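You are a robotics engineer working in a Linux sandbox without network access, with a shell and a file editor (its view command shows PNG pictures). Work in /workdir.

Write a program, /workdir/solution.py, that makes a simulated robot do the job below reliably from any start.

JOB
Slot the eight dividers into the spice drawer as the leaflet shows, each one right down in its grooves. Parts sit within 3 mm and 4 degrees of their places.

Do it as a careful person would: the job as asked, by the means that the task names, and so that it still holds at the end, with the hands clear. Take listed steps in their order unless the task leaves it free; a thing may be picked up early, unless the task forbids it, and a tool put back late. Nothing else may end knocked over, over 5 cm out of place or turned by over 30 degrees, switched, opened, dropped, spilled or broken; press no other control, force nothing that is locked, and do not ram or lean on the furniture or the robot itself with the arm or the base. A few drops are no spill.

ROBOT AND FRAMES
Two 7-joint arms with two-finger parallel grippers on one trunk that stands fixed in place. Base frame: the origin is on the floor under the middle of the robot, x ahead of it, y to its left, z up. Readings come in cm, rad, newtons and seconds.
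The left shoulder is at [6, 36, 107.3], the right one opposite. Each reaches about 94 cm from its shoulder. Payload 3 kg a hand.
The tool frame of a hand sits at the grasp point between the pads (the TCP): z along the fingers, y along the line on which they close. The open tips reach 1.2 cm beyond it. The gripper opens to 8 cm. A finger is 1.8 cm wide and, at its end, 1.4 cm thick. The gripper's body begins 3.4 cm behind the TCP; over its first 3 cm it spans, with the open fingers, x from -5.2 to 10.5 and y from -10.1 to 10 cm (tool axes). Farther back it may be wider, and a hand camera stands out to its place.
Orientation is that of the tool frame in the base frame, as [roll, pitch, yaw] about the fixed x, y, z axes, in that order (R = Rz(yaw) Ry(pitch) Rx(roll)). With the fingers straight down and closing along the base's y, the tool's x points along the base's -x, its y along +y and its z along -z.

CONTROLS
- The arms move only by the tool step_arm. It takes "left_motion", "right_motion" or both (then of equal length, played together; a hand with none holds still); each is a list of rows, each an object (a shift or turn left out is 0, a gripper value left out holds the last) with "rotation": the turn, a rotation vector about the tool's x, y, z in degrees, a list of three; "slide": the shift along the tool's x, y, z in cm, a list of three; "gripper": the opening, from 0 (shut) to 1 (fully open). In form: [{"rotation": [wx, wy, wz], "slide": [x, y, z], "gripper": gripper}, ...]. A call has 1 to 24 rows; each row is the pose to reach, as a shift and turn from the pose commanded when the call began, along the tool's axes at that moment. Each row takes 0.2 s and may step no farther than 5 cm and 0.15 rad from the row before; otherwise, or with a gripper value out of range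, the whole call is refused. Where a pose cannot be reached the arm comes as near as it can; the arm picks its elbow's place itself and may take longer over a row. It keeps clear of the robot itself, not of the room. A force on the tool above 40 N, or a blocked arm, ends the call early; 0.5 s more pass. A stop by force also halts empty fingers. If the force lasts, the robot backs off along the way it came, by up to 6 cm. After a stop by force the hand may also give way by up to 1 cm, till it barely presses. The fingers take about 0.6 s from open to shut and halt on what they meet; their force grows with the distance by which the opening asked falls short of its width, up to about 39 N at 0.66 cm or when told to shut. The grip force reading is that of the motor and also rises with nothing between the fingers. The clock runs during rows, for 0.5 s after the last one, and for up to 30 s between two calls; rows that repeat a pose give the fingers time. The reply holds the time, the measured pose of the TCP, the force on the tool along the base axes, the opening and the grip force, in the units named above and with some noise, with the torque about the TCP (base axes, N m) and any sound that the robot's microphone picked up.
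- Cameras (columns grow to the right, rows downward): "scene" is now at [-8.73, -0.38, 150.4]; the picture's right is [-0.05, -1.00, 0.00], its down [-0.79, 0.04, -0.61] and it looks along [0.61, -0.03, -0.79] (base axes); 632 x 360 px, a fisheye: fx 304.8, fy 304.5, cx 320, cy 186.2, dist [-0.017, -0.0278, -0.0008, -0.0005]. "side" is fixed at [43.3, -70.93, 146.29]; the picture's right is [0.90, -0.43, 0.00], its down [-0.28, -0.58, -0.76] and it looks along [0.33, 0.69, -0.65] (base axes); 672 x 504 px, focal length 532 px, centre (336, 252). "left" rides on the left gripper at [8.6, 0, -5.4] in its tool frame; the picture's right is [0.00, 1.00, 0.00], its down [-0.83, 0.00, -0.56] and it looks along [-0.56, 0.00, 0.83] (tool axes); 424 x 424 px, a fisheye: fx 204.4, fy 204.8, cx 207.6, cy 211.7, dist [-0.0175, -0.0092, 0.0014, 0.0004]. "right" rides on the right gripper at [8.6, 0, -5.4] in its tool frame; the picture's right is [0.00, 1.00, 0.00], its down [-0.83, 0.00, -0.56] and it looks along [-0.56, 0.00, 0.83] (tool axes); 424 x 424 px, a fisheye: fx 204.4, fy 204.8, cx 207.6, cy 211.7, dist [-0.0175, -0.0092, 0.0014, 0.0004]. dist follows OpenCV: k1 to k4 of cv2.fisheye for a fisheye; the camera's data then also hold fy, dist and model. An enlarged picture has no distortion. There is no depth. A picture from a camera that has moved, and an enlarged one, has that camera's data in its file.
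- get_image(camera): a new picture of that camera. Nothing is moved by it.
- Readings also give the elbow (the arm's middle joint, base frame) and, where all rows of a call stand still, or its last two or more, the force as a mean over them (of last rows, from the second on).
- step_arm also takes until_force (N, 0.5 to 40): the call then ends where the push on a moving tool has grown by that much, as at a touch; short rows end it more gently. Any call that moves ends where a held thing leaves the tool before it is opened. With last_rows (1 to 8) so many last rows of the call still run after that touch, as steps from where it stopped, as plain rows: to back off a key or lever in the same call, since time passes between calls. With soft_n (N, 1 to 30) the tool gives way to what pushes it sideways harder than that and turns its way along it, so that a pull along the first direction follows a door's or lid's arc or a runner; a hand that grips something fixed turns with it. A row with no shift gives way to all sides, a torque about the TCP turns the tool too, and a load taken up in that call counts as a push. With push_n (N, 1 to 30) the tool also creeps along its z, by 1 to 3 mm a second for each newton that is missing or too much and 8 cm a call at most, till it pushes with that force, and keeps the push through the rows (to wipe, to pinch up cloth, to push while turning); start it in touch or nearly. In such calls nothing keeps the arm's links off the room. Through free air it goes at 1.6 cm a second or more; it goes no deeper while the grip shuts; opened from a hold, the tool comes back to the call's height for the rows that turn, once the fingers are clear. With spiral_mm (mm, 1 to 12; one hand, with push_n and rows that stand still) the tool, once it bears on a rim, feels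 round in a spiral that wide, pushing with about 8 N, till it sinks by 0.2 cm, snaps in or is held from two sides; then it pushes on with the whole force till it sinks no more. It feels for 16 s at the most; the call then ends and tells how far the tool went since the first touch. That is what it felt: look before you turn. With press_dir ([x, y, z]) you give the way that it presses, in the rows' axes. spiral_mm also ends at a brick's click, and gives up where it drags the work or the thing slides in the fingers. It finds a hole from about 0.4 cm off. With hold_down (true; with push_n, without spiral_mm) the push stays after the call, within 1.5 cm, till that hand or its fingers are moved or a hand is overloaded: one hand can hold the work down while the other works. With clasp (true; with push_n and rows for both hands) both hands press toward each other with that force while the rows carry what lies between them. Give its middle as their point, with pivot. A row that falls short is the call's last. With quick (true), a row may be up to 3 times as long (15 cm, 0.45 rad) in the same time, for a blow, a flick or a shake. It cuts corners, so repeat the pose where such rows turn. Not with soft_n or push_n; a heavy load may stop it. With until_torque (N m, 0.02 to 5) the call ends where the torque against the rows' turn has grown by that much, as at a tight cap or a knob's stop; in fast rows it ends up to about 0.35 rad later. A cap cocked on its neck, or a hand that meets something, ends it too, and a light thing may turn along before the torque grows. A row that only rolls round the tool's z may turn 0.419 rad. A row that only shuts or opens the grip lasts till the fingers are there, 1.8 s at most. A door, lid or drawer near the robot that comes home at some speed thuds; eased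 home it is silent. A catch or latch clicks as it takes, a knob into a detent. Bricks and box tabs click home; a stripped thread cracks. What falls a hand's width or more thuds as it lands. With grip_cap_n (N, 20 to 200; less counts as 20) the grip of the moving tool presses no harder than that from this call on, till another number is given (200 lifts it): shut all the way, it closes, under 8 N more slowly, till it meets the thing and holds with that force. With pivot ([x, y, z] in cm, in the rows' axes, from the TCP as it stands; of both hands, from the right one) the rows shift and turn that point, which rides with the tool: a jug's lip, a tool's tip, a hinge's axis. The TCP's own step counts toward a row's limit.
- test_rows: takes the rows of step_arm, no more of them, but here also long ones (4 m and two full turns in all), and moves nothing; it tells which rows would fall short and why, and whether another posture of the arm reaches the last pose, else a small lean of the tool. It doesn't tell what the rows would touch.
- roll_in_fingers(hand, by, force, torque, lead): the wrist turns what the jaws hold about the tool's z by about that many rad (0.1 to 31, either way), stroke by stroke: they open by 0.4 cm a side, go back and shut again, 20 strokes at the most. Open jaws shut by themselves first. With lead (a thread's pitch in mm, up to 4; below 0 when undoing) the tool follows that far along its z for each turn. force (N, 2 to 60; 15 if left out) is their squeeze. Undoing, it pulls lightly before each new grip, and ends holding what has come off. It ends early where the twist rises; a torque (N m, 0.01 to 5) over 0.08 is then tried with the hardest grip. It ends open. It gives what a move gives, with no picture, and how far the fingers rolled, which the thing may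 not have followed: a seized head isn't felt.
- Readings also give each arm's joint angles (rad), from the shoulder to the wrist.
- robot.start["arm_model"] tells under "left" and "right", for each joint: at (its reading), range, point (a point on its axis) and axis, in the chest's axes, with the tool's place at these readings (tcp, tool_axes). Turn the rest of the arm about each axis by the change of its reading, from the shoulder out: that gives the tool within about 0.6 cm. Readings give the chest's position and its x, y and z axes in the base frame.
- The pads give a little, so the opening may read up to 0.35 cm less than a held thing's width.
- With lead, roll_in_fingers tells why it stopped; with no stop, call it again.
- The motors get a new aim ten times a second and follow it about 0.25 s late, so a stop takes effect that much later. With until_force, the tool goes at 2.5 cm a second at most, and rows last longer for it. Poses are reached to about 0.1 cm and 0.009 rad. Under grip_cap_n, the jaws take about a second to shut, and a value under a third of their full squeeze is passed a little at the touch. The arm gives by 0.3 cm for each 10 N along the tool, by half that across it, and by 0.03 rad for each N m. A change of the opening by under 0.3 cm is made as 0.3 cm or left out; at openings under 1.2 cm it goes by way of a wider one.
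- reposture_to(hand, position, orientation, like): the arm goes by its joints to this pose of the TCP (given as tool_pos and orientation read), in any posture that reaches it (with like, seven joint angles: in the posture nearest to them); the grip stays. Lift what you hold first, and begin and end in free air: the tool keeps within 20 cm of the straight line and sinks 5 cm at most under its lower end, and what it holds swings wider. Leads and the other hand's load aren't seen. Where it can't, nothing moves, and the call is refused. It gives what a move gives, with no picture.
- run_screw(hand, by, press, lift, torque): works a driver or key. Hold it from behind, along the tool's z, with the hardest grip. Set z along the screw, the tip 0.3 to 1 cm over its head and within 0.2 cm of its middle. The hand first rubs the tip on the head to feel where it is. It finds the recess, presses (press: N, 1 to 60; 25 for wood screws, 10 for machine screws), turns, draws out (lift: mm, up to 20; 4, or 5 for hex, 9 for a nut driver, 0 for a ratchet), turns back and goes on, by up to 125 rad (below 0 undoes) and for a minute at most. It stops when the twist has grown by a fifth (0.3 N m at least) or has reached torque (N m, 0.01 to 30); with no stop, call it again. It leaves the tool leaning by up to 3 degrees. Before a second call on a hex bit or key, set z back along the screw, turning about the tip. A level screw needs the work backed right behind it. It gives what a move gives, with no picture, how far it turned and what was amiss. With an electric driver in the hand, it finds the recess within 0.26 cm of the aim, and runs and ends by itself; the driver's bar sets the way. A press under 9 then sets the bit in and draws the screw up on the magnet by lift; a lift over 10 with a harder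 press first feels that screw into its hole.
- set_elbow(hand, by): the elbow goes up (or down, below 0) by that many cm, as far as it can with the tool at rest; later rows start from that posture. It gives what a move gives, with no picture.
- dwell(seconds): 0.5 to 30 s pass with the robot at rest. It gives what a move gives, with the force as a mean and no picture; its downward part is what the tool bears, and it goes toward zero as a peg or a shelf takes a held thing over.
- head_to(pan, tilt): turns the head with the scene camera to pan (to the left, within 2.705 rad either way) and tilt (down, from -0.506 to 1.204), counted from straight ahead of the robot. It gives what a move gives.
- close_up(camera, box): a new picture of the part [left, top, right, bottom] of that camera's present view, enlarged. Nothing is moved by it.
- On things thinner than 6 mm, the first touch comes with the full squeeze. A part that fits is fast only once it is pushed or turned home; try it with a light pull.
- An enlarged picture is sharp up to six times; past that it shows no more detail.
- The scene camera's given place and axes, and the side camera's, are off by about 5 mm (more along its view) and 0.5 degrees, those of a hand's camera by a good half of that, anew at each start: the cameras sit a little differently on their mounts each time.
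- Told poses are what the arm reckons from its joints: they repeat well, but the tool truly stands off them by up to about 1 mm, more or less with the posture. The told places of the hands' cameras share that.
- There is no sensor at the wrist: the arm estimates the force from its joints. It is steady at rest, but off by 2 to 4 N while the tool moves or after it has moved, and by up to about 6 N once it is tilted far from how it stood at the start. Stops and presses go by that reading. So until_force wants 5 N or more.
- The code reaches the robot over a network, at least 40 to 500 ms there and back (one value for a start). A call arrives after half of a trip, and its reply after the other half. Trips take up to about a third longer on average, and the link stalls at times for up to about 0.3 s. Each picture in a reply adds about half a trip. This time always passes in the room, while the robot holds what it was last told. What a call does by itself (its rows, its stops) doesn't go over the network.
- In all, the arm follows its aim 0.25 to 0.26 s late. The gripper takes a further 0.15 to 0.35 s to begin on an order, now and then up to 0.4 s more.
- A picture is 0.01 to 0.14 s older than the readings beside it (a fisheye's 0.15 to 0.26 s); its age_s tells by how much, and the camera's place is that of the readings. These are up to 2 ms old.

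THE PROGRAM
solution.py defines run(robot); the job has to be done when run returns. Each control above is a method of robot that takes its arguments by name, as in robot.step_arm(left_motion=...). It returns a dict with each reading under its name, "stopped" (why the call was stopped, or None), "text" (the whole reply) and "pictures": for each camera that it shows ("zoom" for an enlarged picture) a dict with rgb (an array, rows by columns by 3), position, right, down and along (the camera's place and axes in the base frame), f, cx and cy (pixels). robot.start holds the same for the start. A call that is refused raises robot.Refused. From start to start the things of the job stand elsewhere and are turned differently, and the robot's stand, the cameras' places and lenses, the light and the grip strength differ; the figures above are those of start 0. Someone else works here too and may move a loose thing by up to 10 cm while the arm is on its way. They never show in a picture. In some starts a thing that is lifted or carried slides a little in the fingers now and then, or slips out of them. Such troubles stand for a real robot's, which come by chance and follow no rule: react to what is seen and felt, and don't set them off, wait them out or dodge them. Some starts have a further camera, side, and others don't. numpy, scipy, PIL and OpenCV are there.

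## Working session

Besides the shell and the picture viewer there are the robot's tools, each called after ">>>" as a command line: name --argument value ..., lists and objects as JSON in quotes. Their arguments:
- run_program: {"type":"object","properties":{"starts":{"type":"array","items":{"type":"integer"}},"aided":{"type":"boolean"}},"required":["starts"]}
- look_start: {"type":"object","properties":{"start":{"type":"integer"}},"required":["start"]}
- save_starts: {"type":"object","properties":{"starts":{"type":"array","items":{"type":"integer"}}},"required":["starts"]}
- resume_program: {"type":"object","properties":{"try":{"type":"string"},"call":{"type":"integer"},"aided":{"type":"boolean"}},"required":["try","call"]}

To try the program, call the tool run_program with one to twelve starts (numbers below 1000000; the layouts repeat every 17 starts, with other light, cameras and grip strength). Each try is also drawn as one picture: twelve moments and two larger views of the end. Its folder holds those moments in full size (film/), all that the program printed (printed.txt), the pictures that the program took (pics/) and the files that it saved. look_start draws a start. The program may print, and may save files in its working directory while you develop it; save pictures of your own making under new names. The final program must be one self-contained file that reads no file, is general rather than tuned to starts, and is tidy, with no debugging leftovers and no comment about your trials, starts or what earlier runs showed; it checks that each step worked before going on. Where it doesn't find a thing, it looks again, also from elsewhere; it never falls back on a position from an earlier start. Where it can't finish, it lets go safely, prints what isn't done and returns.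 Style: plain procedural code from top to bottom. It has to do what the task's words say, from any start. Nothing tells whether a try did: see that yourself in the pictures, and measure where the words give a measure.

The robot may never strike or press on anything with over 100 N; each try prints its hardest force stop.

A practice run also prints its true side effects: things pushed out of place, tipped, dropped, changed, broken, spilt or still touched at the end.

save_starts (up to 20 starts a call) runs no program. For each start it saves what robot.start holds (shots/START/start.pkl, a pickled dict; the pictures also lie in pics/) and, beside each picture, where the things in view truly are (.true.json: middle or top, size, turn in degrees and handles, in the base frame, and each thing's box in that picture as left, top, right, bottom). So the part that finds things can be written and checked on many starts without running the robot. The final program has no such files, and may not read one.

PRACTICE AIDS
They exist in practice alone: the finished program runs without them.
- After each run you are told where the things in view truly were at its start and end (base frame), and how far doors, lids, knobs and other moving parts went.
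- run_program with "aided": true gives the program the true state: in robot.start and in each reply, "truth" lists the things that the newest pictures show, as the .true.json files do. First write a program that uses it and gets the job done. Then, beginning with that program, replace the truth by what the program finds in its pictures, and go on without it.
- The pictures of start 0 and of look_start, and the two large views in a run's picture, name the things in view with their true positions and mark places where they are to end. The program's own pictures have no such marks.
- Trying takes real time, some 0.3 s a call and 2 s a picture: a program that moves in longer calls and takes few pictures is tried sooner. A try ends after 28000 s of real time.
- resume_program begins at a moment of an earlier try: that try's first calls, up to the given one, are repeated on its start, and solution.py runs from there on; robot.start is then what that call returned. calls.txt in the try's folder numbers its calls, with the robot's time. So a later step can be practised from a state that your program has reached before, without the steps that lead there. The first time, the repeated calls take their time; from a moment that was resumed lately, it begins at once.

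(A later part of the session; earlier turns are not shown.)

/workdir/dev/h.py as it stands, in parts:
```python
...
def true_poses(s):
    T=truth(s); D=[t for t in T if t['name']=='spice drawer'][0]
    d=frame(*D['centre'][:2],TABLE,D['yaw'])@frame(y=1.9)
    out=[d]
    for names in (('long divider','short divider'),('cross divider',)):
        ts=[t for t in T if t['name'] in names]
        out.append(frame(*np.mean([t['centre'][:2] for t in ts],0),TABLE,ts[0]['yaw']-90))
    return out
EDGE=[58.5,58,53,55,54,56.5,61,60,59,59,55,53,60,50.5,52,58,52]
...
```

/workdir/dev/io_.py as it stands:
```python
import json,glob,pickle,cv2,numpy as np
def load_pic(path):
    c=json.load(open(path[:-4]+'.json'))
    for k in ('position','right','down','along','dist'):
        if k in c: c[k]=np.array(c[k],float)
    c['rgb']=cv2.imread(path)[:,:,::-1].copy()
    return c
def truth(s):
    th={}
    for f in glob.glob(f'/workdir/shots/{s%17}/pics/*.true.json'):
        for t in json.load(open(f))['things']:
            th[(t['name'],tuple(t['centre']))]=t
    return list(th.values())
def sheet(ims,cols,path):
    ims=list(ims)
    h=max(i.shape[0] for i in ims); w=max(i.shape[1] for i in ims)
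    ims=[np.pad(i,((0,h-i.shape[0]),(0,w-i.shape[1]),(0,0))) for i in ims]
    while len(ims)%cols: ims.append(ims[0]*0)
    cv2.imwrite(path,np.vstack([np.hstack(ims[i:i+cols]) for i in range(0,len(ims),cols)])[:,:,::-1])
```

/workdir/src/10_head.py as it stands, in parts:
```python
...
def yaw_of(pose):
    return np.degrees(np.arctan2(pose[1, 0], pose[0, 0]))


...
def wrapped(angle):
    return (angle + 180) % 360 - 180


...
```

```bash
cd /workdir; cat src/30_see.py; cat dev/h.py dev/t3.py
```

```text
# ---------------------------------------------------------------- seeing

def project(pic, points):
    """Columns and rows at which these points show in a picture."""
    x, y, z = np.moveaxis((points - pic["eye"][:3, 3]) @ pic["eye"][:3, :3], -1, 0)
    scale = 1 / np.maximum(z, 1e-3)
    if pic.get("model") == "fisheye":
        off = np.hypot(x, y) + 1e-9
        angle = np.arctan2(off, z)
        scale = angle * np.polyval([*pic["dist"][::-1], 1], angle ** 2) / off
    return np.stack([pic["f"] * x * scale + pic["cx"], pic.get("fy", pic["f"]) * y * scale + pic["cy"]], -1)


def in_view(pic, points):
    pixels = project(pic, points)
    ahead = unit(points - pic["eye"][:3, 3]) @ pic["eye"][:3, 2] > (0.56 if pic.get("model") == "fisheye" else 0.3)
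    return ahead & (pixels > 3).all(-1) & (pixels < np.array(pic["rgb"].shape[1::-1]) - 4).all(-1)


def colours(pic, pixels):
    pixels = pixels.astype(np.float32)
    return cv2.remap(pic["rgb"], pixels[..., 0], pixels[..., 1], cv2.INTER_LINEAR, borderMode=cv2.BORDER_REPLICATE)


def cast(things, eye, rays):
    """Distance, stuff and normal of what each ray from the eye meets first, the table top included."""
    stuff, normal = np.full(len(rays), DESK), np.tile([0.0, 0.0, 1.0], (len(rays), 1))
    with np.errstate(divide="ignore", invalid="ignore"):
        depth = np.where(rays[:, 2] < -1e-3, (TABLE - eye[2]) / rays[:, 2], 1e3)
        for item in things:
            origin = place(inv(item["pose"]), eye).astype(np.float32)
            local = (rays @ item["pose"][:3, :3]).astype(np.float32)
            low, high = (item["low"] - origin) / local, (item["high"] - origin) / local
            near = np.flatnonzero(np.minimum(low, high).max(1) < np.minimum(np.maximum(low, high).min(1), depth))
            normals = item["planes"][..., :3].transpose(1, 0, 2)
            facing = normals @ local[near].T
            reach = (item["planes"][..., 3].T - normals @ origin)[..., None] / facing
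            entries = np.where(facing < 0, reach, -np.inf)
            entry = entries.max(0)
            entry[(entry < 0) | (entry >= np.where(facing >= 0, reach, np.inf).min(0))] = np.inf
            ray = np.flatnonzero(entry.min(0) < depth[near])
            first = entry[:, ray].argmin(0)
            face = entries[:, first, ray].argmax(0)
            depth[near[ray]], stuff[near[ray]] = entry[first, ray], item["faces"][first, face]
            normal[near[ray]] = normals[face, first] @ item["pose"][:3, :3].T
    return depth, stuff, normal


def tone_of(stuff, normal):
    return TONE[stuff, (normal[:, 2] > 0.5).astype(int)] / TONE_SPREAD


def outline(pic, group, scene):
    """Points on those edges of the group that the picture should show, with the change of tone across each."""
    eye = pic["eye"][:3, 3]
    edges = np.concatenate([place(item["pose"], item["edges"]) for item in group])
    run, sight = edges[:, 1] - edges[:, 0], edges.mean(1) - eye
    span = norm(np.cross(run, sight), axis=1) / (sight ** 2).sum(1) * pic["f"]
    count = np.where(span > 2.5, np.minimum(np.ceil(span / 6), 5 * norm(run, axis=1) + 3), 0).astype(int)
    edge = np.repeat(np.arange(len(edges)), count)
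    share = (np.concatenate([np.arange(n) for n in count]) + 0.5) / count[edge]
    points = edges[edge, 0] + share[:, None] * run[edge]
    keep = np.intersect1d(np.flatnonzero(in_view(pic, points)), np.unique(points.round(2), True, axis=0)[1])
    points, along = points[keep], unit(run[edge[keep]])
    across, distance = unit(np.cross(along, points - eye)), norm(points - eye, axis=1)
    pixel = project(pic, points)
    lengthwise = unit(project(pic, points + 0.01 * along) - pixel)
    crosswise = (project(pic, points + 0.01 * across) - pixel) / 0.01
    crosswise -= lengthwise * (crosswise * lengthwise).sum(1, keepdims=True)
    size = 1 / np.maximum(norm(crosswise, axis=1), 1e-3)
    hits = [cast(scene + pic["hands"], eye, unit(points + by * size[:, None] * across - eye))
            for by in (-0.02, 0.02, -1.5, 1.5)]
    gap = np.minimum(hits[0][0], hits[1][0]) - distance
    keep = (abs(gap) < 0.05) & (hits[2][1] != HAND) & (hits[3][1] != HAND)
    for (depth, stuff, normal), (other_depth, other_stuff, other_normal) in (hits[:2], hits[2:]):
        keep &= (stuff != other_stuff) | ((normal * other_normal).sum(1) < 0.9) | (abs(depth - other_depth) > 1)
    marks = {"point": points, "across": across, "size": size, "pixel": pixel, "lengthwise": lengthwise,
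             "crosswise": unit(crosswise), "change": tone_of(*hits[3][1:]) - tone_of(*hits[2][1:])}
    return {name: values[keep] for name, values in marks.items()}


def scan(pic, marks, reach):
    """Across each edge point, every half pixel: the slope of the colour, and its part that is as expected."""
    steps = np.arange(-2 * reach, 2 * reach + 1) / 2
    line = marks["pixel"][:, None] + steps[:, None] * marks["crosswise"][:, None]
    strip = np.mean([colours(pic, line + by * marks["lengthwise"][:, None]) for by in range(-2, 3)], axis=0)
    slope = 2 * gaussian_filter1d(strip, 1.6, axis=1, order=1, mode="nearest")
    tones = slope / (gaussian_filter1d(strip, 2, axis=1, mode="nearest") + 8) @ TO_TONE / TONE_SPREAD
    return steps, norm(slope, axis=2), (tones * unit(marks["change"])[:, None]).sum(2)


def find_edges(pic, marks, reach):
    """Adds to the marks how far off (cm) the nearest fitting edge in the picture lies, and how much it counts."""
    steps, slope, expected = scan(pic, marks, reach + 2)
    clear = norm(marks["change"], axis=1)
    peak = (slope >= np.roll(slope, 1, 1)) & (slope > np.roll(slope, -1, 1)) & (abs(steps) <= reach) & (slope > 2.5)
    peak &= (expected > 0.04) | (clear[:, None] < 1.2)
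    merit = peak * np.minimum(slope, 25) * np.exp(-1.5 * (steps / reach) ** 2)
    best = merit.argmax(1).clip(1, len(steps) - 2)
    before, at, after = (slope[np.arange(len(best)), best + by] for by in (-1, 0, 1))
    marks["off"] = (steps[best] + 0.25 * (before - after) / np.minimum(before - 2 * at + after, -1e-6)) * marks["size"]
    marks["weight"] = peak.any(1) * np.minimum(at / 12, 1) * np.clip(clear, 0.5, 1)
    return marks


def leverage(marks, pose):
    """How far each edge point moves across its edge for a shift along, or a turn about, the axes of a pose."""
    turning = np.cross(marks["point"] - pose[:3, 3], marks["across"])
    return np.hstack([marks["across"] @ pose[:3, :3], turning @ pose[:3, :3]])


def outlines(pics, group, scene):
    pairs = [(pic, outline(pic, group, scene)) for pic in pics]
    return [(pic, marks) for pic, marks in pairs if len(marks["size"])]


def sweep(pics, group, scene, ranges, slack=0.0):
    """Moves the group, within these ranges along and about its axes, to where most of its edges are met."""
    free = np.flatnonzero(ranges)
    ticks = np.array(list(itertools.product(np.linspace(-1, 1, 17), repeat=len(free))), np.float32)
    grid, votes = ticks * np.asarray(ranges, np.float32)[free], np.zeros(len(ticks))
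    for pic, marks in outlines(pics, group, scene):
        lever = (leverage(marks, group[0]["pose"])[:, free] / marks["size"][:, None]).astype(np.float32)
        farthest = abs(lever) @ grid[-1]
        reach = int(min(np.percentile(farthest, 90), 120)) + 4
        vote = np.tanh(scan(pic, marks, reach)[2] / 0.3).clip(-0.2, 1)
        blur = np.median(farthest) / 16 + slack / np.median(marks["size"])
        vote = gaussian_filter1d(maximum_filter1d(vote, 1 + 2 * int(blur), axis=1), 1 + blur, axis=1)
        vote = (vote - vote.mean(1, keepdims=True)) * norm(marks["change"], axis=1, keepdims=True).clip(0, 2)
        vote[:, [0, -1]] = 0
        for row, arm in zip(vote, lever):
            votes += row[(2 * (grid @ arm + reach) + 0.5).astype(int).clip(0, 4 * reach)]
    step = np.zeros(6)
    step[free] = grid[np.argmax(votes - 0.01 * np.ptp(votes) * (ticks ** 2).sum(1))]
    move_together(group, group[0]["pose"] @ nudge(step))


def solve(lever, off, spread, weight, strayed, play):
    """The step that best removes the offsets, heeding no outliers, for a thing that has strayed from its anchor."""
    lever, off, step = lever / spread[:, None], off / spread, np.zeros(len(play))
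    for width in (6, 3, 2, 1.5, 1.5):
        trust = weight / (1 + ((off - lever @ step) / width) ** 2) / 6
        step = np.linalg.solve(lever.T * trust @ lever + np.diag(play ** -2.0),
                               lever.T * trust @ off - strayed / play ** 2)
    return step


def joined(all_marks):
    """Offsets, their spreads and their weights, of several pictures in one row."""
    off, size, weight = (np.concatenate([m[name] for m in all_marks]) for name in ("off", "size", "weight"))
    return off, np.hypot(0.5 * size, 0.008), weight


def support(pics, group, scene):
    """The share of the group's clear edges that the pictures show just where they are expected."""
    met = clear = 0
    for pic, marks in outlines(pics, group, scene):
        marks = find_edges(pic, marks, 2)
        counts = norm(marks["change"], axis=1) > 1.5
        met += (counts & (marks["weight"] > 0) & (abs(marks["off"]) < np.hypot(marks["size"], 0.02))).sum()
        clear += counts.sum()
    return met / (clear + 5)


def fit(pics, group, scene, play, anchor=None, reaches=(5, 3, 2, 2)):
    """Moves the group onto the edges in the pictures, staying near the anchor pose; returns its support."""
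    anchor = group[0]["pose"] if anchor is None else anchor
    for reach in reaches:
        found = [find_edges(pic, marks, reach) for pic, marks in outlines(pics, group, scene)]
        if not found:
            return 0.0
        pose = group[0]["pose"]
        lever = np.vstack([leverage(marks, pose) for marks in found])
        move_together(group, pose @ nudge(solve(lever, *joined(found), step_between(anchor, pose), play)))
    return support(pics, group, scene)


def plan_grid(x_range, y_range, z, cell):
    x, y = np.meshgrid(np.arange(*x_range, cell), np.arange(*y_range, cell), indexing="ij")
    return np.dstack([x, y, np.full(x.shape, z)])


def plan_tones(pic, grid):
    """The tones that the picture shows at the points of a grid."""
    return np.log(colours(pic, project(pic, grid)) + 8) @ TO_TONE / TONE_SPREAD


def candidates(pic, group, middle, yaws):
    """The likeliest poses of a group that stands on the table, by matching how it would look from above."""
    cell, half, z, eye = 0.5, norm(group[0]["high"][:2]) + 2, TABLE + TOP, pic["eye"][:3, 3]
    grid = plan_grid((42 - half, 104 + half), (-62 - half, 62 + half), z, cell)
    seen = cv2.GaussianBlur(plan_tones(pic, grid).astype(np.float32), (0, 0), 1.0)
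    lean = (middle - eye[:2]) * TOP / 2 / (eye[2] - TABLE)
    patch = plan_grid(*(middle - lean + np.array([[-half], [half]])).T, z, cell)
    rays, found = unit(patch.reshape(-1, 3) - eye), []
    for yaw in yaws:
        move_together(group, frame(*middle, TABLE, yaw))
        _, stuff, normal = cast(group, eye, rays)
        model = cv2.GaussianBlur(tone_of(stuff, normal).reshape(patch.shape).astype(np.float32), (0, 0), 1.0)
        _, score, _, (col, row) = cv2.minMaxLoc(cv2.matchTemplate(seen, model, cv2.TM_CCOEFF_NORMED))
        found.append((score, frame(*(middle + grid[row, col, :2] - patch[0, 0, :2]), TABLE, yaw)))
    return [pose for _, pose in sorted(found, key=lambda pair: -pair[0])]


def search(pic, group, scene):
    """Looks for a group all over the table and leaves it at the best pose; returns its support there."""
    tried = []
    for rough in candidates(pic, group, np.array([78.0, 0.0]), range(0, 360, 10))[:1]:
        for pose in candidates(pic, group, rough[:2, 3], range(0, 360, 6))[:5]:
            move_together(group, pose)
            sweep([pic], group, scene, (2, 2, 0, 0, 0, 0.08))
            tried.append((fit([pic], group, scene, ROUGHLY_ON_TABLE), group[0]["pose"]))
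    share, pose = max(tried, key=lambda pair: pair[0])
    move_together(group, pose)
    return share


import sys,time,glob,re; sys.path.insert(0,'/workdir/dev')
from io_ import *
_src=''.join(open(f).read() for f in sorted(glob.glob('/workdir/src/*.py')))
exec(compile('\n'.join('' if l.rstrip().endswith('# DBG') else l for l in _src.split('\n')),'src','exec'))
def aspic(c):
    c=dict(c); T=np.eye(4); T[:3,:3]=np.column_stack([c['right'],c['down'],c['along']]); T[:3,3]=c['position']
    c['eye']=T; c['rgb']=c['rgb'].astype(np.float32); c['hands']=[]; return c
def draw(pic,group,scene,scale=2):
    im=cv2.resize(pic['rgb'].clip(0,255).astype(np.uint8),None,fx=scale,fy=scale,interpolation=cv2.INTER_CUBIC)
    for _,m in outlines([pic],group,scene):
        m=find_edges(pic,m,2); ok=(m['weight']>0)&(abs(m['off'])<np.hypot(m['size'],.02)); cl=norm(m['change'],axis=1)>1.5
        for p,k,c in zip(m['pixel'],ok,cl):
            cv2.circle(im,tuple(((p+.5)*scale*8-4).astype(int)),8,(0,255,0) if k else (255,0,0) if c else (0,0,255),-1,cv2.LINE_AA,3)
    return im
def true_poses(s):
    T=truth(s); D=[t for t in T if t['name']=='spice drawer'][0]
    d=frame(*D['centre'][:2],TABLE,D['yaw'])@frame(y=1.9)
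    out=[d]
    for names in (('long divider','short divider'),('cross divider',)):
        ts=[t for t in T if t['name'] in names]
        out.append(frame(*np.mean([t['centre'][:2] for t in ts],0),TABLE,ts[0]['yaw']-90))
    return out
EDGE=[58.5,58,53,55,54,56.5,61,60,59,59,55,53,60,50.5,52,58,52]
def groups():
    D=make_drawer(); D['pose']=np.eye(4); out=[[D]]
    for kinds,blocks in ((('long','short')*2,(-8.2,-2.2,2.2,8.2)),(('cross',)*4,(-7,7))):
        S=make_stand(blocks); S['pose']=np.eye(4); g=[S]
        for k,x in zip(kinds,LANES):
            p=make_divider(k); p['pose']=frame(x,0,TOP,-90); g.append(p)
        out.append(g)
    return out
from h import *
for s in range(17):
    d=glob.glob(f'runs/00[34]_start{s}')[0]
    pic=aspic(load_pic(sorted(glob.glob(f'{d}/pics/*_scene.png'))[1]))
    line=f'{s:2d}'
    for g,T in zip(groups(),true_poses(s)):
        t=time.time(); sh=search(pic,g,g); P=g[0]['pose']
        line+=f" | {sh:.2f} {P[0,3]-T[0,3]:5.1f} {P[1,3]-T[1,3]:5.1f} {wrapped(yaw_of(P)-yaw_of(T)):6.1f} {time.time()-t:.1f}s"
    print(line,flush=True)
```

```bash
cd /workdir; cat dev/base.py dev/exp.py dev/io_.py; cat solution.py | tail -120
```

```text
import numpy as np, cv2
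from scipy.spatial.transform import Rotation as Rot

def pose_of(r, hand):
    return np.array(r[hand+'_tool_pos'],float), Rot.from_euler('xyz', r[hand+'_orientation']).as_matrix()

def down(yaw, lean=0.0):
    """yaw: heading of -tool x; lean: fingers tip forward along heading"""
    return Rot.from_euler('z',yaw,degrees=True).as_matrix() @ Rot.from_euler('y',-lean,degrees=True).as_matrix() @ np.diag([-1.,1,-1])

def rows_to(p0,R0,p1,R1,step=4.0,turn=0.12,grip=None,n=None):
    d=R0.T@(p1-p0); w=Rot.from_matrix(R0.T@R1).as_rotvec()
    n=n or int(max(1,np.ceil(np.linalg.norm(d)/step),np.ceil(np.linalg.norm(w)/turn)))
    out=[]
    for i in range(1,n+1):
        row={"slide":list(map(float,d*i/n)),"rotation":list(map(float,np.degrees(w)*i/n))}
        if grip is not None: row['gripper']=grip
        out.append(row)
    return out

def project(c,P):
    P=np.asarray(P,float)-c['position']
    x,y,z=P@c['right'],P@c['down'],P@c['along']
    if c.get('model')=='fisheye':
        r=np.hypot(x,y)+1e-12; t=np.arctan2(r,z); k=c['dist']; t2=t*t
        s=t*(1+t2*(k[0]+t2*(k[1]+t2*(k[2]+t2*k[3]))))/r
    else: s=1/z
    return np.stack([c['f']*x*s+c['cx'],c.get('fy',c['f'])*y*s+c['cy']],-1)

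def box_of(c,P,m=2):
    uv=project(c,P); h,w=c['rgb'].shape[:2]
    return [int(max(0,uv[:,0].min()-m)),int(max(0,uv[:,1].min()-m)),int(min(w,uv[:,0].max()+m)),int(min(h,uv[:,1].max()+m))]

def plane_view(c,origin,ex,ey,w,h,res):
    """picture of a plane: pixel (i,j) = origin + ex*j*res + ey*i*res"""
    jj,ii=np.meshgrid(np.arange(w),np.arange(h))
    P=np.asarray(origin,float)+jj[...,None]*res*np.asarray(ex,float)+ii[...,None]*res*np.asarray(ey,float)
    uv=project(c,P).astype(np.float32)
    return cv2.remap(c['rgb'],uv[...,0],uv[...,1],cv2.INTER_LINEAR)
LOG=open('log.txt','w')
def log(*a): print(*a,file=LOG,flush=True)
class Arm:
    def __init__(s,robot): s.robot=robot; s.r=robot.start
    def go(s,h,P,Rn,g=None,step=4.0,**k):
        for _ in range(3):
            p,R=pose_of(s.r,h)
            rows=rows_to(p,R,np.array(P,float),Rn,grip=g,step=step)
            s.r=s.robot.step_arm(**{h+'_motion':rows[:24]},**k)
            log(h,np.round(P,2),s.r[h+'_tool_pos'],s.r[h+'_orientation'],s.r[h+'_force'],s.r[h+'_moment'],s.r[h+'_gripper_width'],s.r[h+'_finger_force'],s.r['stopped'],'q4',s.r[h+'_joint angles'][3])
            if len(rows)<=24: break
    def grip(s,h,g):
        s.r=s.robot.step_arm(**{h+'_motion':[{'gripper':g}]})
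        log('grip',s.r[h+'_gripper_width'],s.r[h+'_finger_force'],s.r[h+'_force'],s.r['stopped'])
def Rz(a): return Rot.from_euler('z',a,degrees=True).as_matrix()
import json,glob,pickle,cv2,numpy as np
def load_pic(path):
    c=json.load(open(path[:-4]+'.json'))
    for k in ('position','right','down','along','dist'):
        if k in c: c[k]=np.array(c[k],float)
    c['rgb']=cv2.imread(path)[:,:,::-1].copy()
    return c
def truth(s):
    th={}
    for f in glob.glob(f'/workdir/shots/{s%17}/pics/*.true.json'):
        for t in json.load(open(f))['things']:
            th[(t['name'],tuple(t['centre']))]=t
    return list(th.values())
def sheet(ims,cols,path):
    ims=list(ims)
    h=max(i.shape[0] for i in ims); w=max(i.shape[1] for i in ims)
    ims=[np.pad(i,((0,h-i.shape[0]),(0,w-i.shape[1]),(0,0))) for i in ims]
    while len(ims)%cols: ims.append(ims[0]*0)
    cv2.imwrite(path,np.vstack([np.hstack(ims[i:i+cols]) for i in range(0,len(ims),cols)])[:,:,::-1])
import numpy as np, cv2
from scipy.spatial.transform import Rotation as Rot

def pose_of(r, hand):
    return np.array(r[hand+'_tool_pos'],float), Rot.from_euler('xyz', r[hand+'_orientation']).as_matrix()

def down(yaw, lean=0.0):
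    """yaw: heading of -tool x; lean: fingers tip forward along heading"""
    return Rot.from_euler('z',yaw,degrees=True).as_matrix() @ Rot.from_euler('y',-lean,degrees=True).as_matrix() @ np.diag([-1.,1,-1])

def rows_to(p0,R0,p1,R1,step=4.0,turn=0.12,grip=None,n=None):
    d=R0.T@(p1-p0); w=Rot.from_matrix(R0.T@R1).as_rotvec()
    n=n or int(max(1,np.ceil(np.linalg.norm(d)/step),np.ceil(np.linalg.norm(w)/turn)))
    out=[]
    for i in range(1,n+1):
        row={"slide":list(map(float,d*i/n)),"rotation":list(map(float,np.degrees(w)*i/n))}
        if grip is not None: row['gripper']=grip
        out.append(row)
    return out

def project(c,P):
    P=np.asarray(P,float)-c['position']
    x,y,z=P@c['right'],P@c['down'],P@c['along']
    if c.get('model')=='fisheye':
        r=np.hypot(x,y)+1e-12; t=np.arctan2(r,z); k=c['dist']; t2=t*t
        s=t*(1+t2*(k[0]+t2*(k[1]+t2*(k[2]+t2*k[3]))))/r
    else: s=1/z
    return np.stack([c['f']*x*s+c['cx'],c.get('fy',c['f'])*y*s+c['cy']],-1)

def box_of(c,P,m=2):
    uv=project(c,P); h,w=c['rgb'].shape[:2]
    return [int(max(0,uv[:,0].min()-m)),int(max(0,uv[:,1].min()-m)),int(min(w,uv[:,0].max()+m)),int(min(h,uv[:,1].max()+m))]

def plane_view(c,origin,ex,ey,w,h,res):
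    """picture of a plane: pixel (i,j) = origin + ex*j*res + ey*i*res"""
    jj,ii=np.meshgrid(np.arange(w),np.arange(h))
    P=np.asarray(origin,float)+jj[...,None]*res*np.asarray(ex,float)+ii[...,None]*res*np.asarray(ey,float)
    uv=project(c,P).astype(np.float32)
    return cv2.remap(c['rgb'],uv[...,0],uv[...,1],cv2.INTER_LINEAR)
LOG=open('log.txt','w')
def log(*a): print(*a,file=LOG,flush=True)
class Arm:
    def __init__(s,robot): s.robot=robot; s.r=robot.start
    def go(s,h,P,Rn,g=None,step=4.0,**k):
        for _ in range(3):
            p,R=pose_of(s.r,h)
            rows=rows_to(p,R,np.array(P,float),Rn,grip=g,step=step)
            s.r=s.robot.step_arm(**{h+'_motion':rows[:24]},**k)
            log(h,np.round(P,2),s.r[h+'_tool_pos'],s.r[h+'_orientation'],s.r[h+'_force'],s.r[h+'_moment'],s.r[h+'_gripper_width'],s.r[h+'_finger_force'],s.r['stopped'],'q4',s.r[h+'_joint angles'][3])
            if len(rows)<=24: break
    def grip(s,h,g):
        s.r=s.robot.step_arm(**{h+'_motion':[{'gripper':g}]})
        log('grip',s.r[h+'_gripper_width'],s.r[h+'_finger_force'],s.r[h+'_force'],s.r['stopped'])
def Rz(a): return Rot.from_euler('z',a,degrees=True).as_matrix()
def run(robot):
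    A=Arm(robot); T=robot.start['truth']
    A.go('left',[55,45,105],down(0)); A.go('right',[55,-45,105],down(0))
    robot.head_to(pan=0,tilt=0.62)
    cs=robot.get_image(camera='scene')['pictures']['scene']
    for name,h,L in (('cross divider','right',23.1),('long divider','left',33.9),('short divider','left',9.3)):
        t=[t for t in T if t['name']==name][-1]; m=np.array(t['centre']); y=t['yaw']
        off={23.1:-2.0,33.9:-2.8,9.3:0}[L]
        G=m+Rz(y)@[off,0,1.6]
        A.go(h,G+[0,0,10],down(y),0.35)
        robot.get_image(camera=h)
        A.go(h,G,down(y),step=2,until_force=8)
        A.grip(h,0)
        A.go(h,G+[0,0,8],down(y),step=2)
        robot.get_image(camera=h)
        robot.close_up(camera=h,box=[110,0,310,200])
        robot.close_up(camera=h,box=[130,190,290,350])
        s=1 if h=='left' else -1
        P=np.array([60,s*8,98.])
        A.go(h,P,down(-90*s))
        for dy in ((-L/4,L/4) if L>10 else (0,)):
            C=P+[0,dy+off*s,0]
            robot.close_up(camera='scene',box=box_of(cs,[C+[0,-max(L/4+2,7),-5],C+[0,max(L/4+2,7),8]]))
        A.go(h,G+[0,0,8],down(y))
        A.go(h,G+[0,0,-.3],down(y),step=1,until_force=6)
        A.grip(h,0.3)
        A.go(h,G+[0,0,10],down(y))
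        A.go(h,[55,45*s,105],down(0))
    D=[t for t in T if t['name']=='spice drawer'][0]
    G=np.array(D['centre'])+[-10.6,8,2]
    A.go('left',G+[0,0,8],down(-90),0.7)
    A.go('left',G,down(-90),step=2,until_force=8)
    A.grip('left',0)
    for k in range(1,5): A.go('left',G+[-2*k,0,0],down(-90),step=1)
    for k in range(1,3): A.go('left',G+[-8,-2*k,0],down(-90),step=1)
    A.grip('left',0.7)
    A.go('left',G+[-8,-4,15],down(-90))
    A.go('left',[55,45,105],down(0))
    robot.get_image(camera='scene')
```

View /workdir/start0/pics/000_scene.png

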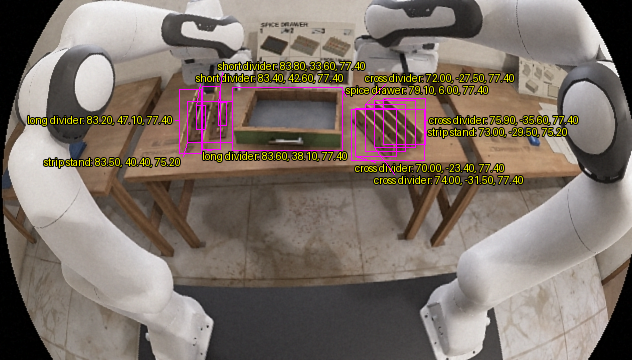

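View /workdir/start0/pics/000_side.png

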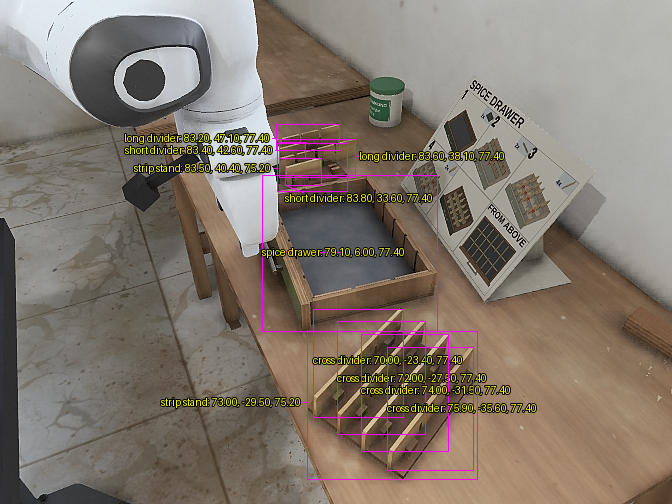

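```bash
cd /workdir; ls runs; ls runs/007_start3 runs/007_start3/pics runs/006_start3/pics; ls view; cat runs/007_start3/calls.txt | head -20; python3 - <<'E'
import sys; sys.path.insert(0,'dev')
from h import *
for s in range(17):
    P=true_poses(s)
    print(s,EDGE[s],' | '.join(f'{p[0,3]:5.1f} {p[1,3]:6.1f} {wrapped(yaw_of(p)+90):6.1f}' for p in P), [ (t['name'],np.round(t['centre'],0).tolist(),t.get('yaw')) for t in truth(s) if 'divider' not in t['name'] and 'drawer' not in t['name']])
E
```

```text
002_start0
003_start0
003_start1
003_start2
003_start3
003_start4
003_start5
003_start6
003_start7
003_start8
004_start10
004_start11
004_start12
004_start13
004_start14
004_start15
004_start16
004_start9
005_start0
005_start1
005_start15
005_start2
005_start3
005_start6
006_start3
007_start3
runs/006_start3/pics:
000_left.json
000_left.png
000_right.json
000_right.png
000_scene.json
000_scene.png
000_side.json
000_side.png
004_left.json
004_left.png
005_zoom.json
005_zoom.png
006_zoom.json
006_zoom.png
007_zoom.json
007_zoom.png
008_zoom.json
008_zoom.png
009_zoom.json
009_zoom.png
010_zoom.json
010_zoom.png
011_zoom.json
011_zoom.png
013_left.json
013_left.png
014_zoom.json
014_zoom.png
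015_zoom.json
015_zoom.png
016_zoom.json
016_zoom.png
019_left.json
019_left.png
020_zoom.json
020_zoom.png
021_zoom.json
021_zoom.png
024_scene.json
024_scene.png
025_zoom.json
025_zoom.png

runs/007_start3:
calls.txt
film
film.png
log.txt
pics
printed.txt
solution.py

runs/007_start3/pics:
000_left.json
000_left.png
000_right.json
000_right.png
000_scene.json
000_scene.png
000_side.json
000_side.png
005_scene.json
005_scene.png
007_right.json
007_right.png
012_right.json
012_right.png
013_zoom.json
013_zoom.png
014_zoom.json
014_zoom.png
017_zoom.json
017_zoom.png
018_zoom.json
018_zoom.png
027_left.json
027_left.png
032_left.json
032_left.png
033_zoom.json
033_zoom.png
034_zoom.json
034_zoom.png
036_zoom.json
036_zoom.png
037_zoom.json
037_zoom.png
047_left.json
047_left.png
052_left.json
052_left.png
053_zoom.json
053_zoom.png
054_zoom.json
054_zoom.png
056_zoom.json
056_zoom.png
080_scene.json
080_scene.png
a.png
b.png
leaf.png
lstand.png
scenes0.png
scenes1.png
1 2.2 s step_arm
2 4.2 s step_arm
3 5.4 s head_to
4 5.5 s get_image
5 7.5 s step_arm
6 7.6 s get_image
7 12.2 s step_arm
8 13.6 s step_arm
9 15.2 s step_arm
10 15.3 s get_image
11 15.4 s close_up
12 15.6 s close_up
13 19.3 s step_arm
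14 19.4 s close_up
15 19.5 s close_up
16 23.3 s step_arm
17 27.5 s step_arm
18 28.5 s step_arm
19 29.7 s step_arm
20 32.4 s step_arm
0 58.5  81.0    5.8   -7.0 |  83.5   40.4    3.0 |  73.0  -29.5   26.0 [('strip stand', [84.0, 40.0, 75.0], -87.0), ('strip stand', [73.0, -30.0, 75.0], -64.0)]
1 58  81.2    7.3   -3.0 |  81.5   38.9    2.0 |  75.4  -28.6   32.0 [('strip stand', [75.0, -29.0, 75.0], -58.0), ('strip stand', [82.0, 39.0, 75.0], -88.0)]
2 53  73.2   10.8 -178.0 |  74.6   43.2   -1.0 |  85.1  -22.7   13.0 [('strip stand', [85.0, -23.0, 75.0], -77.0), ('strip stand', [75.0, 43.0, 75.0], -91.0)]
3 55  77.0    6.3    0.0 |  77.0   41.3  -11.0 |  74.8  -26.8  -10.0 [('strip stand', [75.0, -27.0, 75.0], -100.0)]
4 54  75.9    3.5    3.0 |  85.6   35.5    3.0 |  85.4  -34.2   24.0 [('strip stand', [85.0, -34.0, 75.0], -66.0), ('strip stand', [86.0, 36.0, 75.0], -87.0)]
5 56.5  77.5    6.6   -3.0 |  78.2   39.4   15.0 |  83.8  -27.5  -15.0 [('strip stand', [78.0, 39.0, 75.0], -75.0)]
6 61  86.3    1.9   10.0 |  80.5   34.0   -2.0 |  78.7  -32.4    9.0 [('strip stand', [81.0, 34.0, 75.0], -92.0), ('strip stand', [79.0, -32.0, 75.0], -81.0)]
7 60  81.3    7.5   12.0 |  80.1   43.5   -2.0 |  83.1  -29.1    5.0 [('strip stand', [80.0, 44.0, 75.0], -92.0)]
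8 59  75.8    8.2    1.0 |  76.4   43.1    3.0 |  77.1  -29.2   11.0 [('strip stand', [76.0, 43.0, 75.0], -87.0), ('strip stand', [77.0, -29.0, 75.0], -79.0)]
9 59  79.6    6.0  -10.0 |  80.0   43.9   -1.0 |  77.5  -30.7   -8.0 [('strip stand', [80.0, 44.0, 75.0], -91.0), ('strip stand', [78.0, -31.0, 75.0], -98.0)]
10 55  79.3    3.9    4.0 |  79.2   38.9   21.0 |  84.7  -34.4    0.0 [('strip stand', [79.0, 39.0, 75.0], -69.0)]
11 53  76.4   -1.6   -6.0 |  77.5   33.9   12.0 |  72.3  -40.4   25.0 [('strip stand', [72.0, -40.0, 75.0], -65.0)]
12 60  81.6   10.9   -1.0 |  83.0   42.3   11.0 |  79.8  -22.8  -22.0 [('strip stand', [83.0, 42.0, 75.0], -79.0)]
13 50.5  77.2    3.1   -7.0 |  72.0   37.1   16.0 |  80.8  -33.1   10.0 [('strip stand', [72.0, 37.0, 75.0], -74.0)]
14 52  78.4    2.8    6.0 |  71.8   38.9    5.0 |  69.4  -33.1  -24.0 [('strip stand', [69.0, -33.0, 75.0], -114.0), ('strip stand', [72.0, 39.0, 75.0], -85.0)]
15 58  80.7   -7.0  -79.0 |  79.3   26.4   13.0 |  75.0  -39.6  -19.0 [('strip stand', [79.0, 26.0, 75.0], -77.0), ('strip stand', [75.0, -40.0, 75.0], -109.0)]
16 52  77.4    6.0   -2.0 |  83.4   38.2   -2.0 |  66.7  -27.8   -7.0 [('strip stand', [67.0, -28.0, 75.0], -97.0)]
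```

```bash
cd /workdir; cut -c1-190 runs/007_start3/log.txt | head -48; python3 - <<'E'
import pickle
s=pickle.load(open('shots/0/start.pkl','rb'))
print([k for k in s.keys()])
print(s['arm_model']['left'])
E
```

```text
left [ 55  45 105] [55.03, 45.02, 104.96] [3.14, -0.004, -3.14] [-0.6, 0.8, 0.7] [-0.26, -0.19, 0.14] 8.0 0.0 None q4 2.265
right [ 55 -45 105] [55.04, -45.04, 105.0] [3.138, 0.0, -3.14] [1.1, 1.7, 0.7] [-0.1, -0.04, 0.02] 8.0 0.0 None q4 2.267
right [ 71.73 -33.05  89.  ] [71.71, -33.14, 88.98] [-3.136, -0.002, 2.964] [0.4, 1.0, 0.8] [-0.1, 0.1, 0.07] 2.76 0.0 None q4 1.782
right [ 71.73 -33.05  79.  ] [71.77, -33.06, 78.98] [-3.138, 0.002, 2.965] [-0.2, 1.6, 0.4] [-0.29, -0.25, -0.02] 2.76 0.2 None q4 1.759
grip 0.6 31.4 [-0.2, 1.4, 0.5] None
right [ 71.73 -33.05  87.  ] [71.7, -33.07, 87.07] [3.136, 0.0, 2.965] [1.4, 2.0, -0.9] [-0.32, -0.08, -0.09] 0.6 30.8 None q4 1.789
right [60. -8. 98.] [59.9, -8.01, 97.89] [-3.14, -0.002, -1.571] [2.3, 1.2, -1.3] [-0.1, -0.02, -0.08] 0.6 30.8 None q4 1.953
right [ 71.73 -33.05  87.  ] [71.88, -33.02, 87.09] [-3.139, 0.001, 2.971] [0.5, 2.9, 0.1] [-0.28, -0.09, -0.02] 0.6 30.9 None q4 1.78
right [ 71.73 -33.05  78.7 ] [71.76, -33.02, 78.94] [3.138, 0.0, 2.967] [0.5, 0.7, 1.3] [-0.21, -0.12, -0.03] 0.6 30.9 stopped in row 9 (right hand): the force on the tool changed by as much
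grip 2.39 0.0 [-0.2, 1.1, 1.0] None
right [ 71.73 -33.05  89.  ] [71.71, -33.06, 89.0] [-3.136, -0.004, 2.967] [0.4, 1.1, 0.1] [-0.11, 0.2, -0.07] 2.39 0.0 None q4 1.78
right [ 55 -45 105] [55.13, -44.98, 104.89] [3.136, 0.007, 3.14] [0.6, 1.6, -0.3] [-0.25, -0.11, 0.05] 2.39 0.1 None q4 2.271
left [73.75 39.63 89.  ] [73.79, 39.63, 89.02] [3.14, -0.004, 2.948] [0.1, 0.6, 1.8] [-0.13, -0.26, -0.11] 2.83 0.1 None q4 1.674
left [73.75 39.63 79.  ] [73.78, 39.65, 79.04] [3.14, 0.0, 2.948] [0.3, 1.0, 1.1] [-0.27, -0.37, 0.24] 2.83 0.1 None q4 1.655
grip 0.6 31.3 [0.5, 1.2, 0.9] None
left [73.75 39.63 87.  ] [73.68, 39.65, 86.89] [-3.138, 0.002, 2.949] [-0.5, -0.4, -0.2] [0.05, -0.39, 0.15] 0.6 31.3 None q4 1.688
left [60.  8. 98.] [60.15, 7.9, 98.05] [3.14, -0.003, 1.578] [0.7, 1.2, 1.0] [-0.2, -0.25, 0.24] 0.6 30.8 None q4 1.93
left [73.75 39.63 87.  ] [73.89, 39.63, 86.89] [-3.138, 0.001, 2.946] [0.0, 0.0, -0.7] [0.03, -0.25, -0.02] 0.6 31.4 None q4 1.676
left [73.75 39.63 78.7 ] [73.71, 39.62, 79.0] [-3.14, 0.001, 2.946] [-0.2, 0.0, 0.5] [0.02, -0.26, 0.1] 0.6 30.8 stopped in row 9 (left hand): the force on the tool changed by as much as was
grip 2.39 0.0 [-0.4, -0.3, 0.9] None
left [73.75 39.63 89.  ] [73.69, 39.63, 88.92] [-3.14, 0.002, 2.955] [0.3, 0.8, 0.1] [-0.08, -0.23, 0.14] 2.39 0.1 None q4 1.686
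left [ 55  45 105] [55.1, 44.93, 105.11] [-3.141, 0.002, -3.138] [0.8, 0.2, 0.3] [0.11, -0.14, -0.04] 2.39 0.1 None q4 2.267
left [75.7 34.7 89. ] [75.61, 34.68, 88.84] [3.134, -0.009, 2.946] [-0.7, -0.5, 0.7] [0.16, -0.37, 0.22] 2.81 0.0 None q4 1.58
left [75.7 34.7 79. ] [75.72, 34.68, 79.05] [-3.141, 0.003, 2.948] [-1.3, 0.7, 2.0] [-0.12, -0.5, 0.12] 2.81 0.1 None q4 1.562
grip 0.55 31.3 [-1.3, 0.5, 2.0] None
left [75.7 34.7 87. ] [75.68, 34.77, 86.91] [-3.14, 0.003, 2.948] [-0.4, -0.2, 0.5] [0.01, -0.18, 0.14] 0.55 31.3 None q4 1.592
left [60.  8. 98.] [60.09, 7.98, 98.15] [-3.14, 0.003, 1.572] [0.1, 1.0, 0.7] [-0.1, -0.19, 0.01] 0.55 30.9 None q4 1.934
left [75.7 34.7 87. ] [75.65, 34.76, 86.94] [3.138, -0.003, 2.95] [1.2, -0.3, 0.0] [0.08, -0.24, 0.16] 0.55 31.7 None q4 1.587
left [75.7 34.7 78.7] [75.8, 34.57, 79.05] [-3.14, 0.005, 2.948] [0.0, 0.3, 1.8] [-0.17, -0.27, 0.01] 0.55 31.2 stopped in row 9 (left hand): the force on the tool changed by as much as was 
grip 2.37 0.1 [-0.1, 0.5, 1.5] None
left [75.7 34.7 89. ] [75.68, 34.76, 89.02] [-3.14, 0.0, 2.95] [-0.9, 0.5, 1.3] [-0.13, -0.4, 0.05] 2.37 0.2 None q4 1.587
left [ 55  45 105] [55.02, 44.85, 105.03] [3.14, 0.002, -3.141] [0.4, -0.5, 0.7] [-0.04, -0.15, 0.01] 2.37 0.0 None q4 2.271
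left [64.5 14.3 87.4] [64.48, 14.46, 87.38] [-3.138, -0.004, 1.572] [-0.5, -0.5, 1.5] [-0.1, -0.36, 0.18] 5.57 0.0 None q4 1.918
left [64.5 14.3 79.4] [64.49, 14.28, 79.37] [-3.138, 0.005, 1.573] [-1.4, 0.1, -0.3] [0.05, -0.45, 0.1] 5.57 0.0 None q4 1.89
grip 2.81 31.2 [-4.4, 0.7, 0.6] None
left [62.5 14.3 79.4] [62.67, 14.38, 79.33] [3.142, -0.003, 1.585] [1.5, 2.0, 0.9] [-0.21, -0.56, 0.67] 2.81 31.0 None q4 1.962
left [60.5 14.3 79.4] [60.42, 14.37, 79.33] [-3.139, 0.0, 1.574] [3.2, 1.3, 0.7] [0.37, -0.17, 0.96] 2.83 31.2 None q4 2.044
left [58.5 14.3 79.4] [58.43, 14.31, 79.39] [3.141, -0.002, 1.566] [1.6, 2.1, -0.4] [0.21, -0.03, 0.63] 2.83 30.8 None q4 2.114
left [56.5 14.3 79.4] [56.61, 14.27, 79.4] [-3.141, -0.001, 1.572] [2.4, 0.9, -1.3] [0.05, -0.16, 0.63] 2.83 31.0 None q4 2.175
left [56.5 12.3 79.4] [56.34, 12.37, 79.38] [-3.142, 0.0, 1.567] [-0.9, 2.2, 0.9] [0.17, -0.08, 0.44] 2.85 30.8 None q4 2.155
left [56.5 10.3 79.4] [56.53, 10.25, 79.43] [-3.142, 0.0, 1.567] [-0.7, 1.9, -1.6] [-0.02, 0.22, 0.61] 2.85 30.8 None q4 2.115
grip 5.63 0.1 [0.4, 0.9, 0.6] None
left [56.5 10.3 94.4] [56.47, 10.23, 94.38] [3.14, 0.002, 1.574] [-0.2, 0.9, -0.2] [-0.28, -0.32, 0.04] 5.63 0.0 None q4 2.135
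left [ 55  45 105] [55.04, 45.05, 105.01] [-3.138, 0.003, -3.141] [-1.1, 0.3, 0.5] [-0.04, -0.3, 0.12] 5.63 0.1 None q4 2.271
['stopped', 'text', 'time', 'left_tool_pos', 'left_orientation', 'left_force', 'left_moment', 'left_gripper_width', 'left_finger_force', 'left_joint angles', 'left_elbow', 'right_tool_pos', 'right_orientation', 'right_force', 'right_moment', 'right_gripper_width', 'right_finger_force', 'right_joint angles', 'right_elbow', 'chest position', 'chest axes', 'head pan, tilt', 'pictures', 'arm_model']
{'at': [0.09634, 0.1693, 0.10542, 1.96786, -0.02112, 1.00566, 0.21136], 'range': [[-2.86234, 2.86234], [-1.72788, 1.72788], [-2.86234, 2.86234], [0.10472, 3.03687], [-2.86234, 2.86234], [-0.57596, 3.12414], [-3.64774, 2.07694]], 'point': [[6.0, 36.0, 0.0], [6.0, 36.0, 0.0], [11.3, 35.49, 31.15], [19.26, 33.85, 29.77], [55.33, 26.28, 16.16], [55.33, 26.28, 16.16], [63.93, 24.44, 5.46]], 'axis': [[0.0, 0.0, -1.0], [0.0961, 0.9954, 0.0], [-0.1677, 0.0162, -0.9857], [0.1988, 0.9799, -0.0177], [-0.8257, 0.1772, 0.5356], [0.2099, 0.9777, 0.0001], [0.0, -0.0001, 1.0]], 'slides': [False, False, False, False, False, False, False], 'tcp': [63.93, 24.44, -4.54], 'tool_axes': [[-1.0, 0.0002, 0.0], [0.0002, 1.0, 0.0001], [0.0, 0.0001, -1.0]]}
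```

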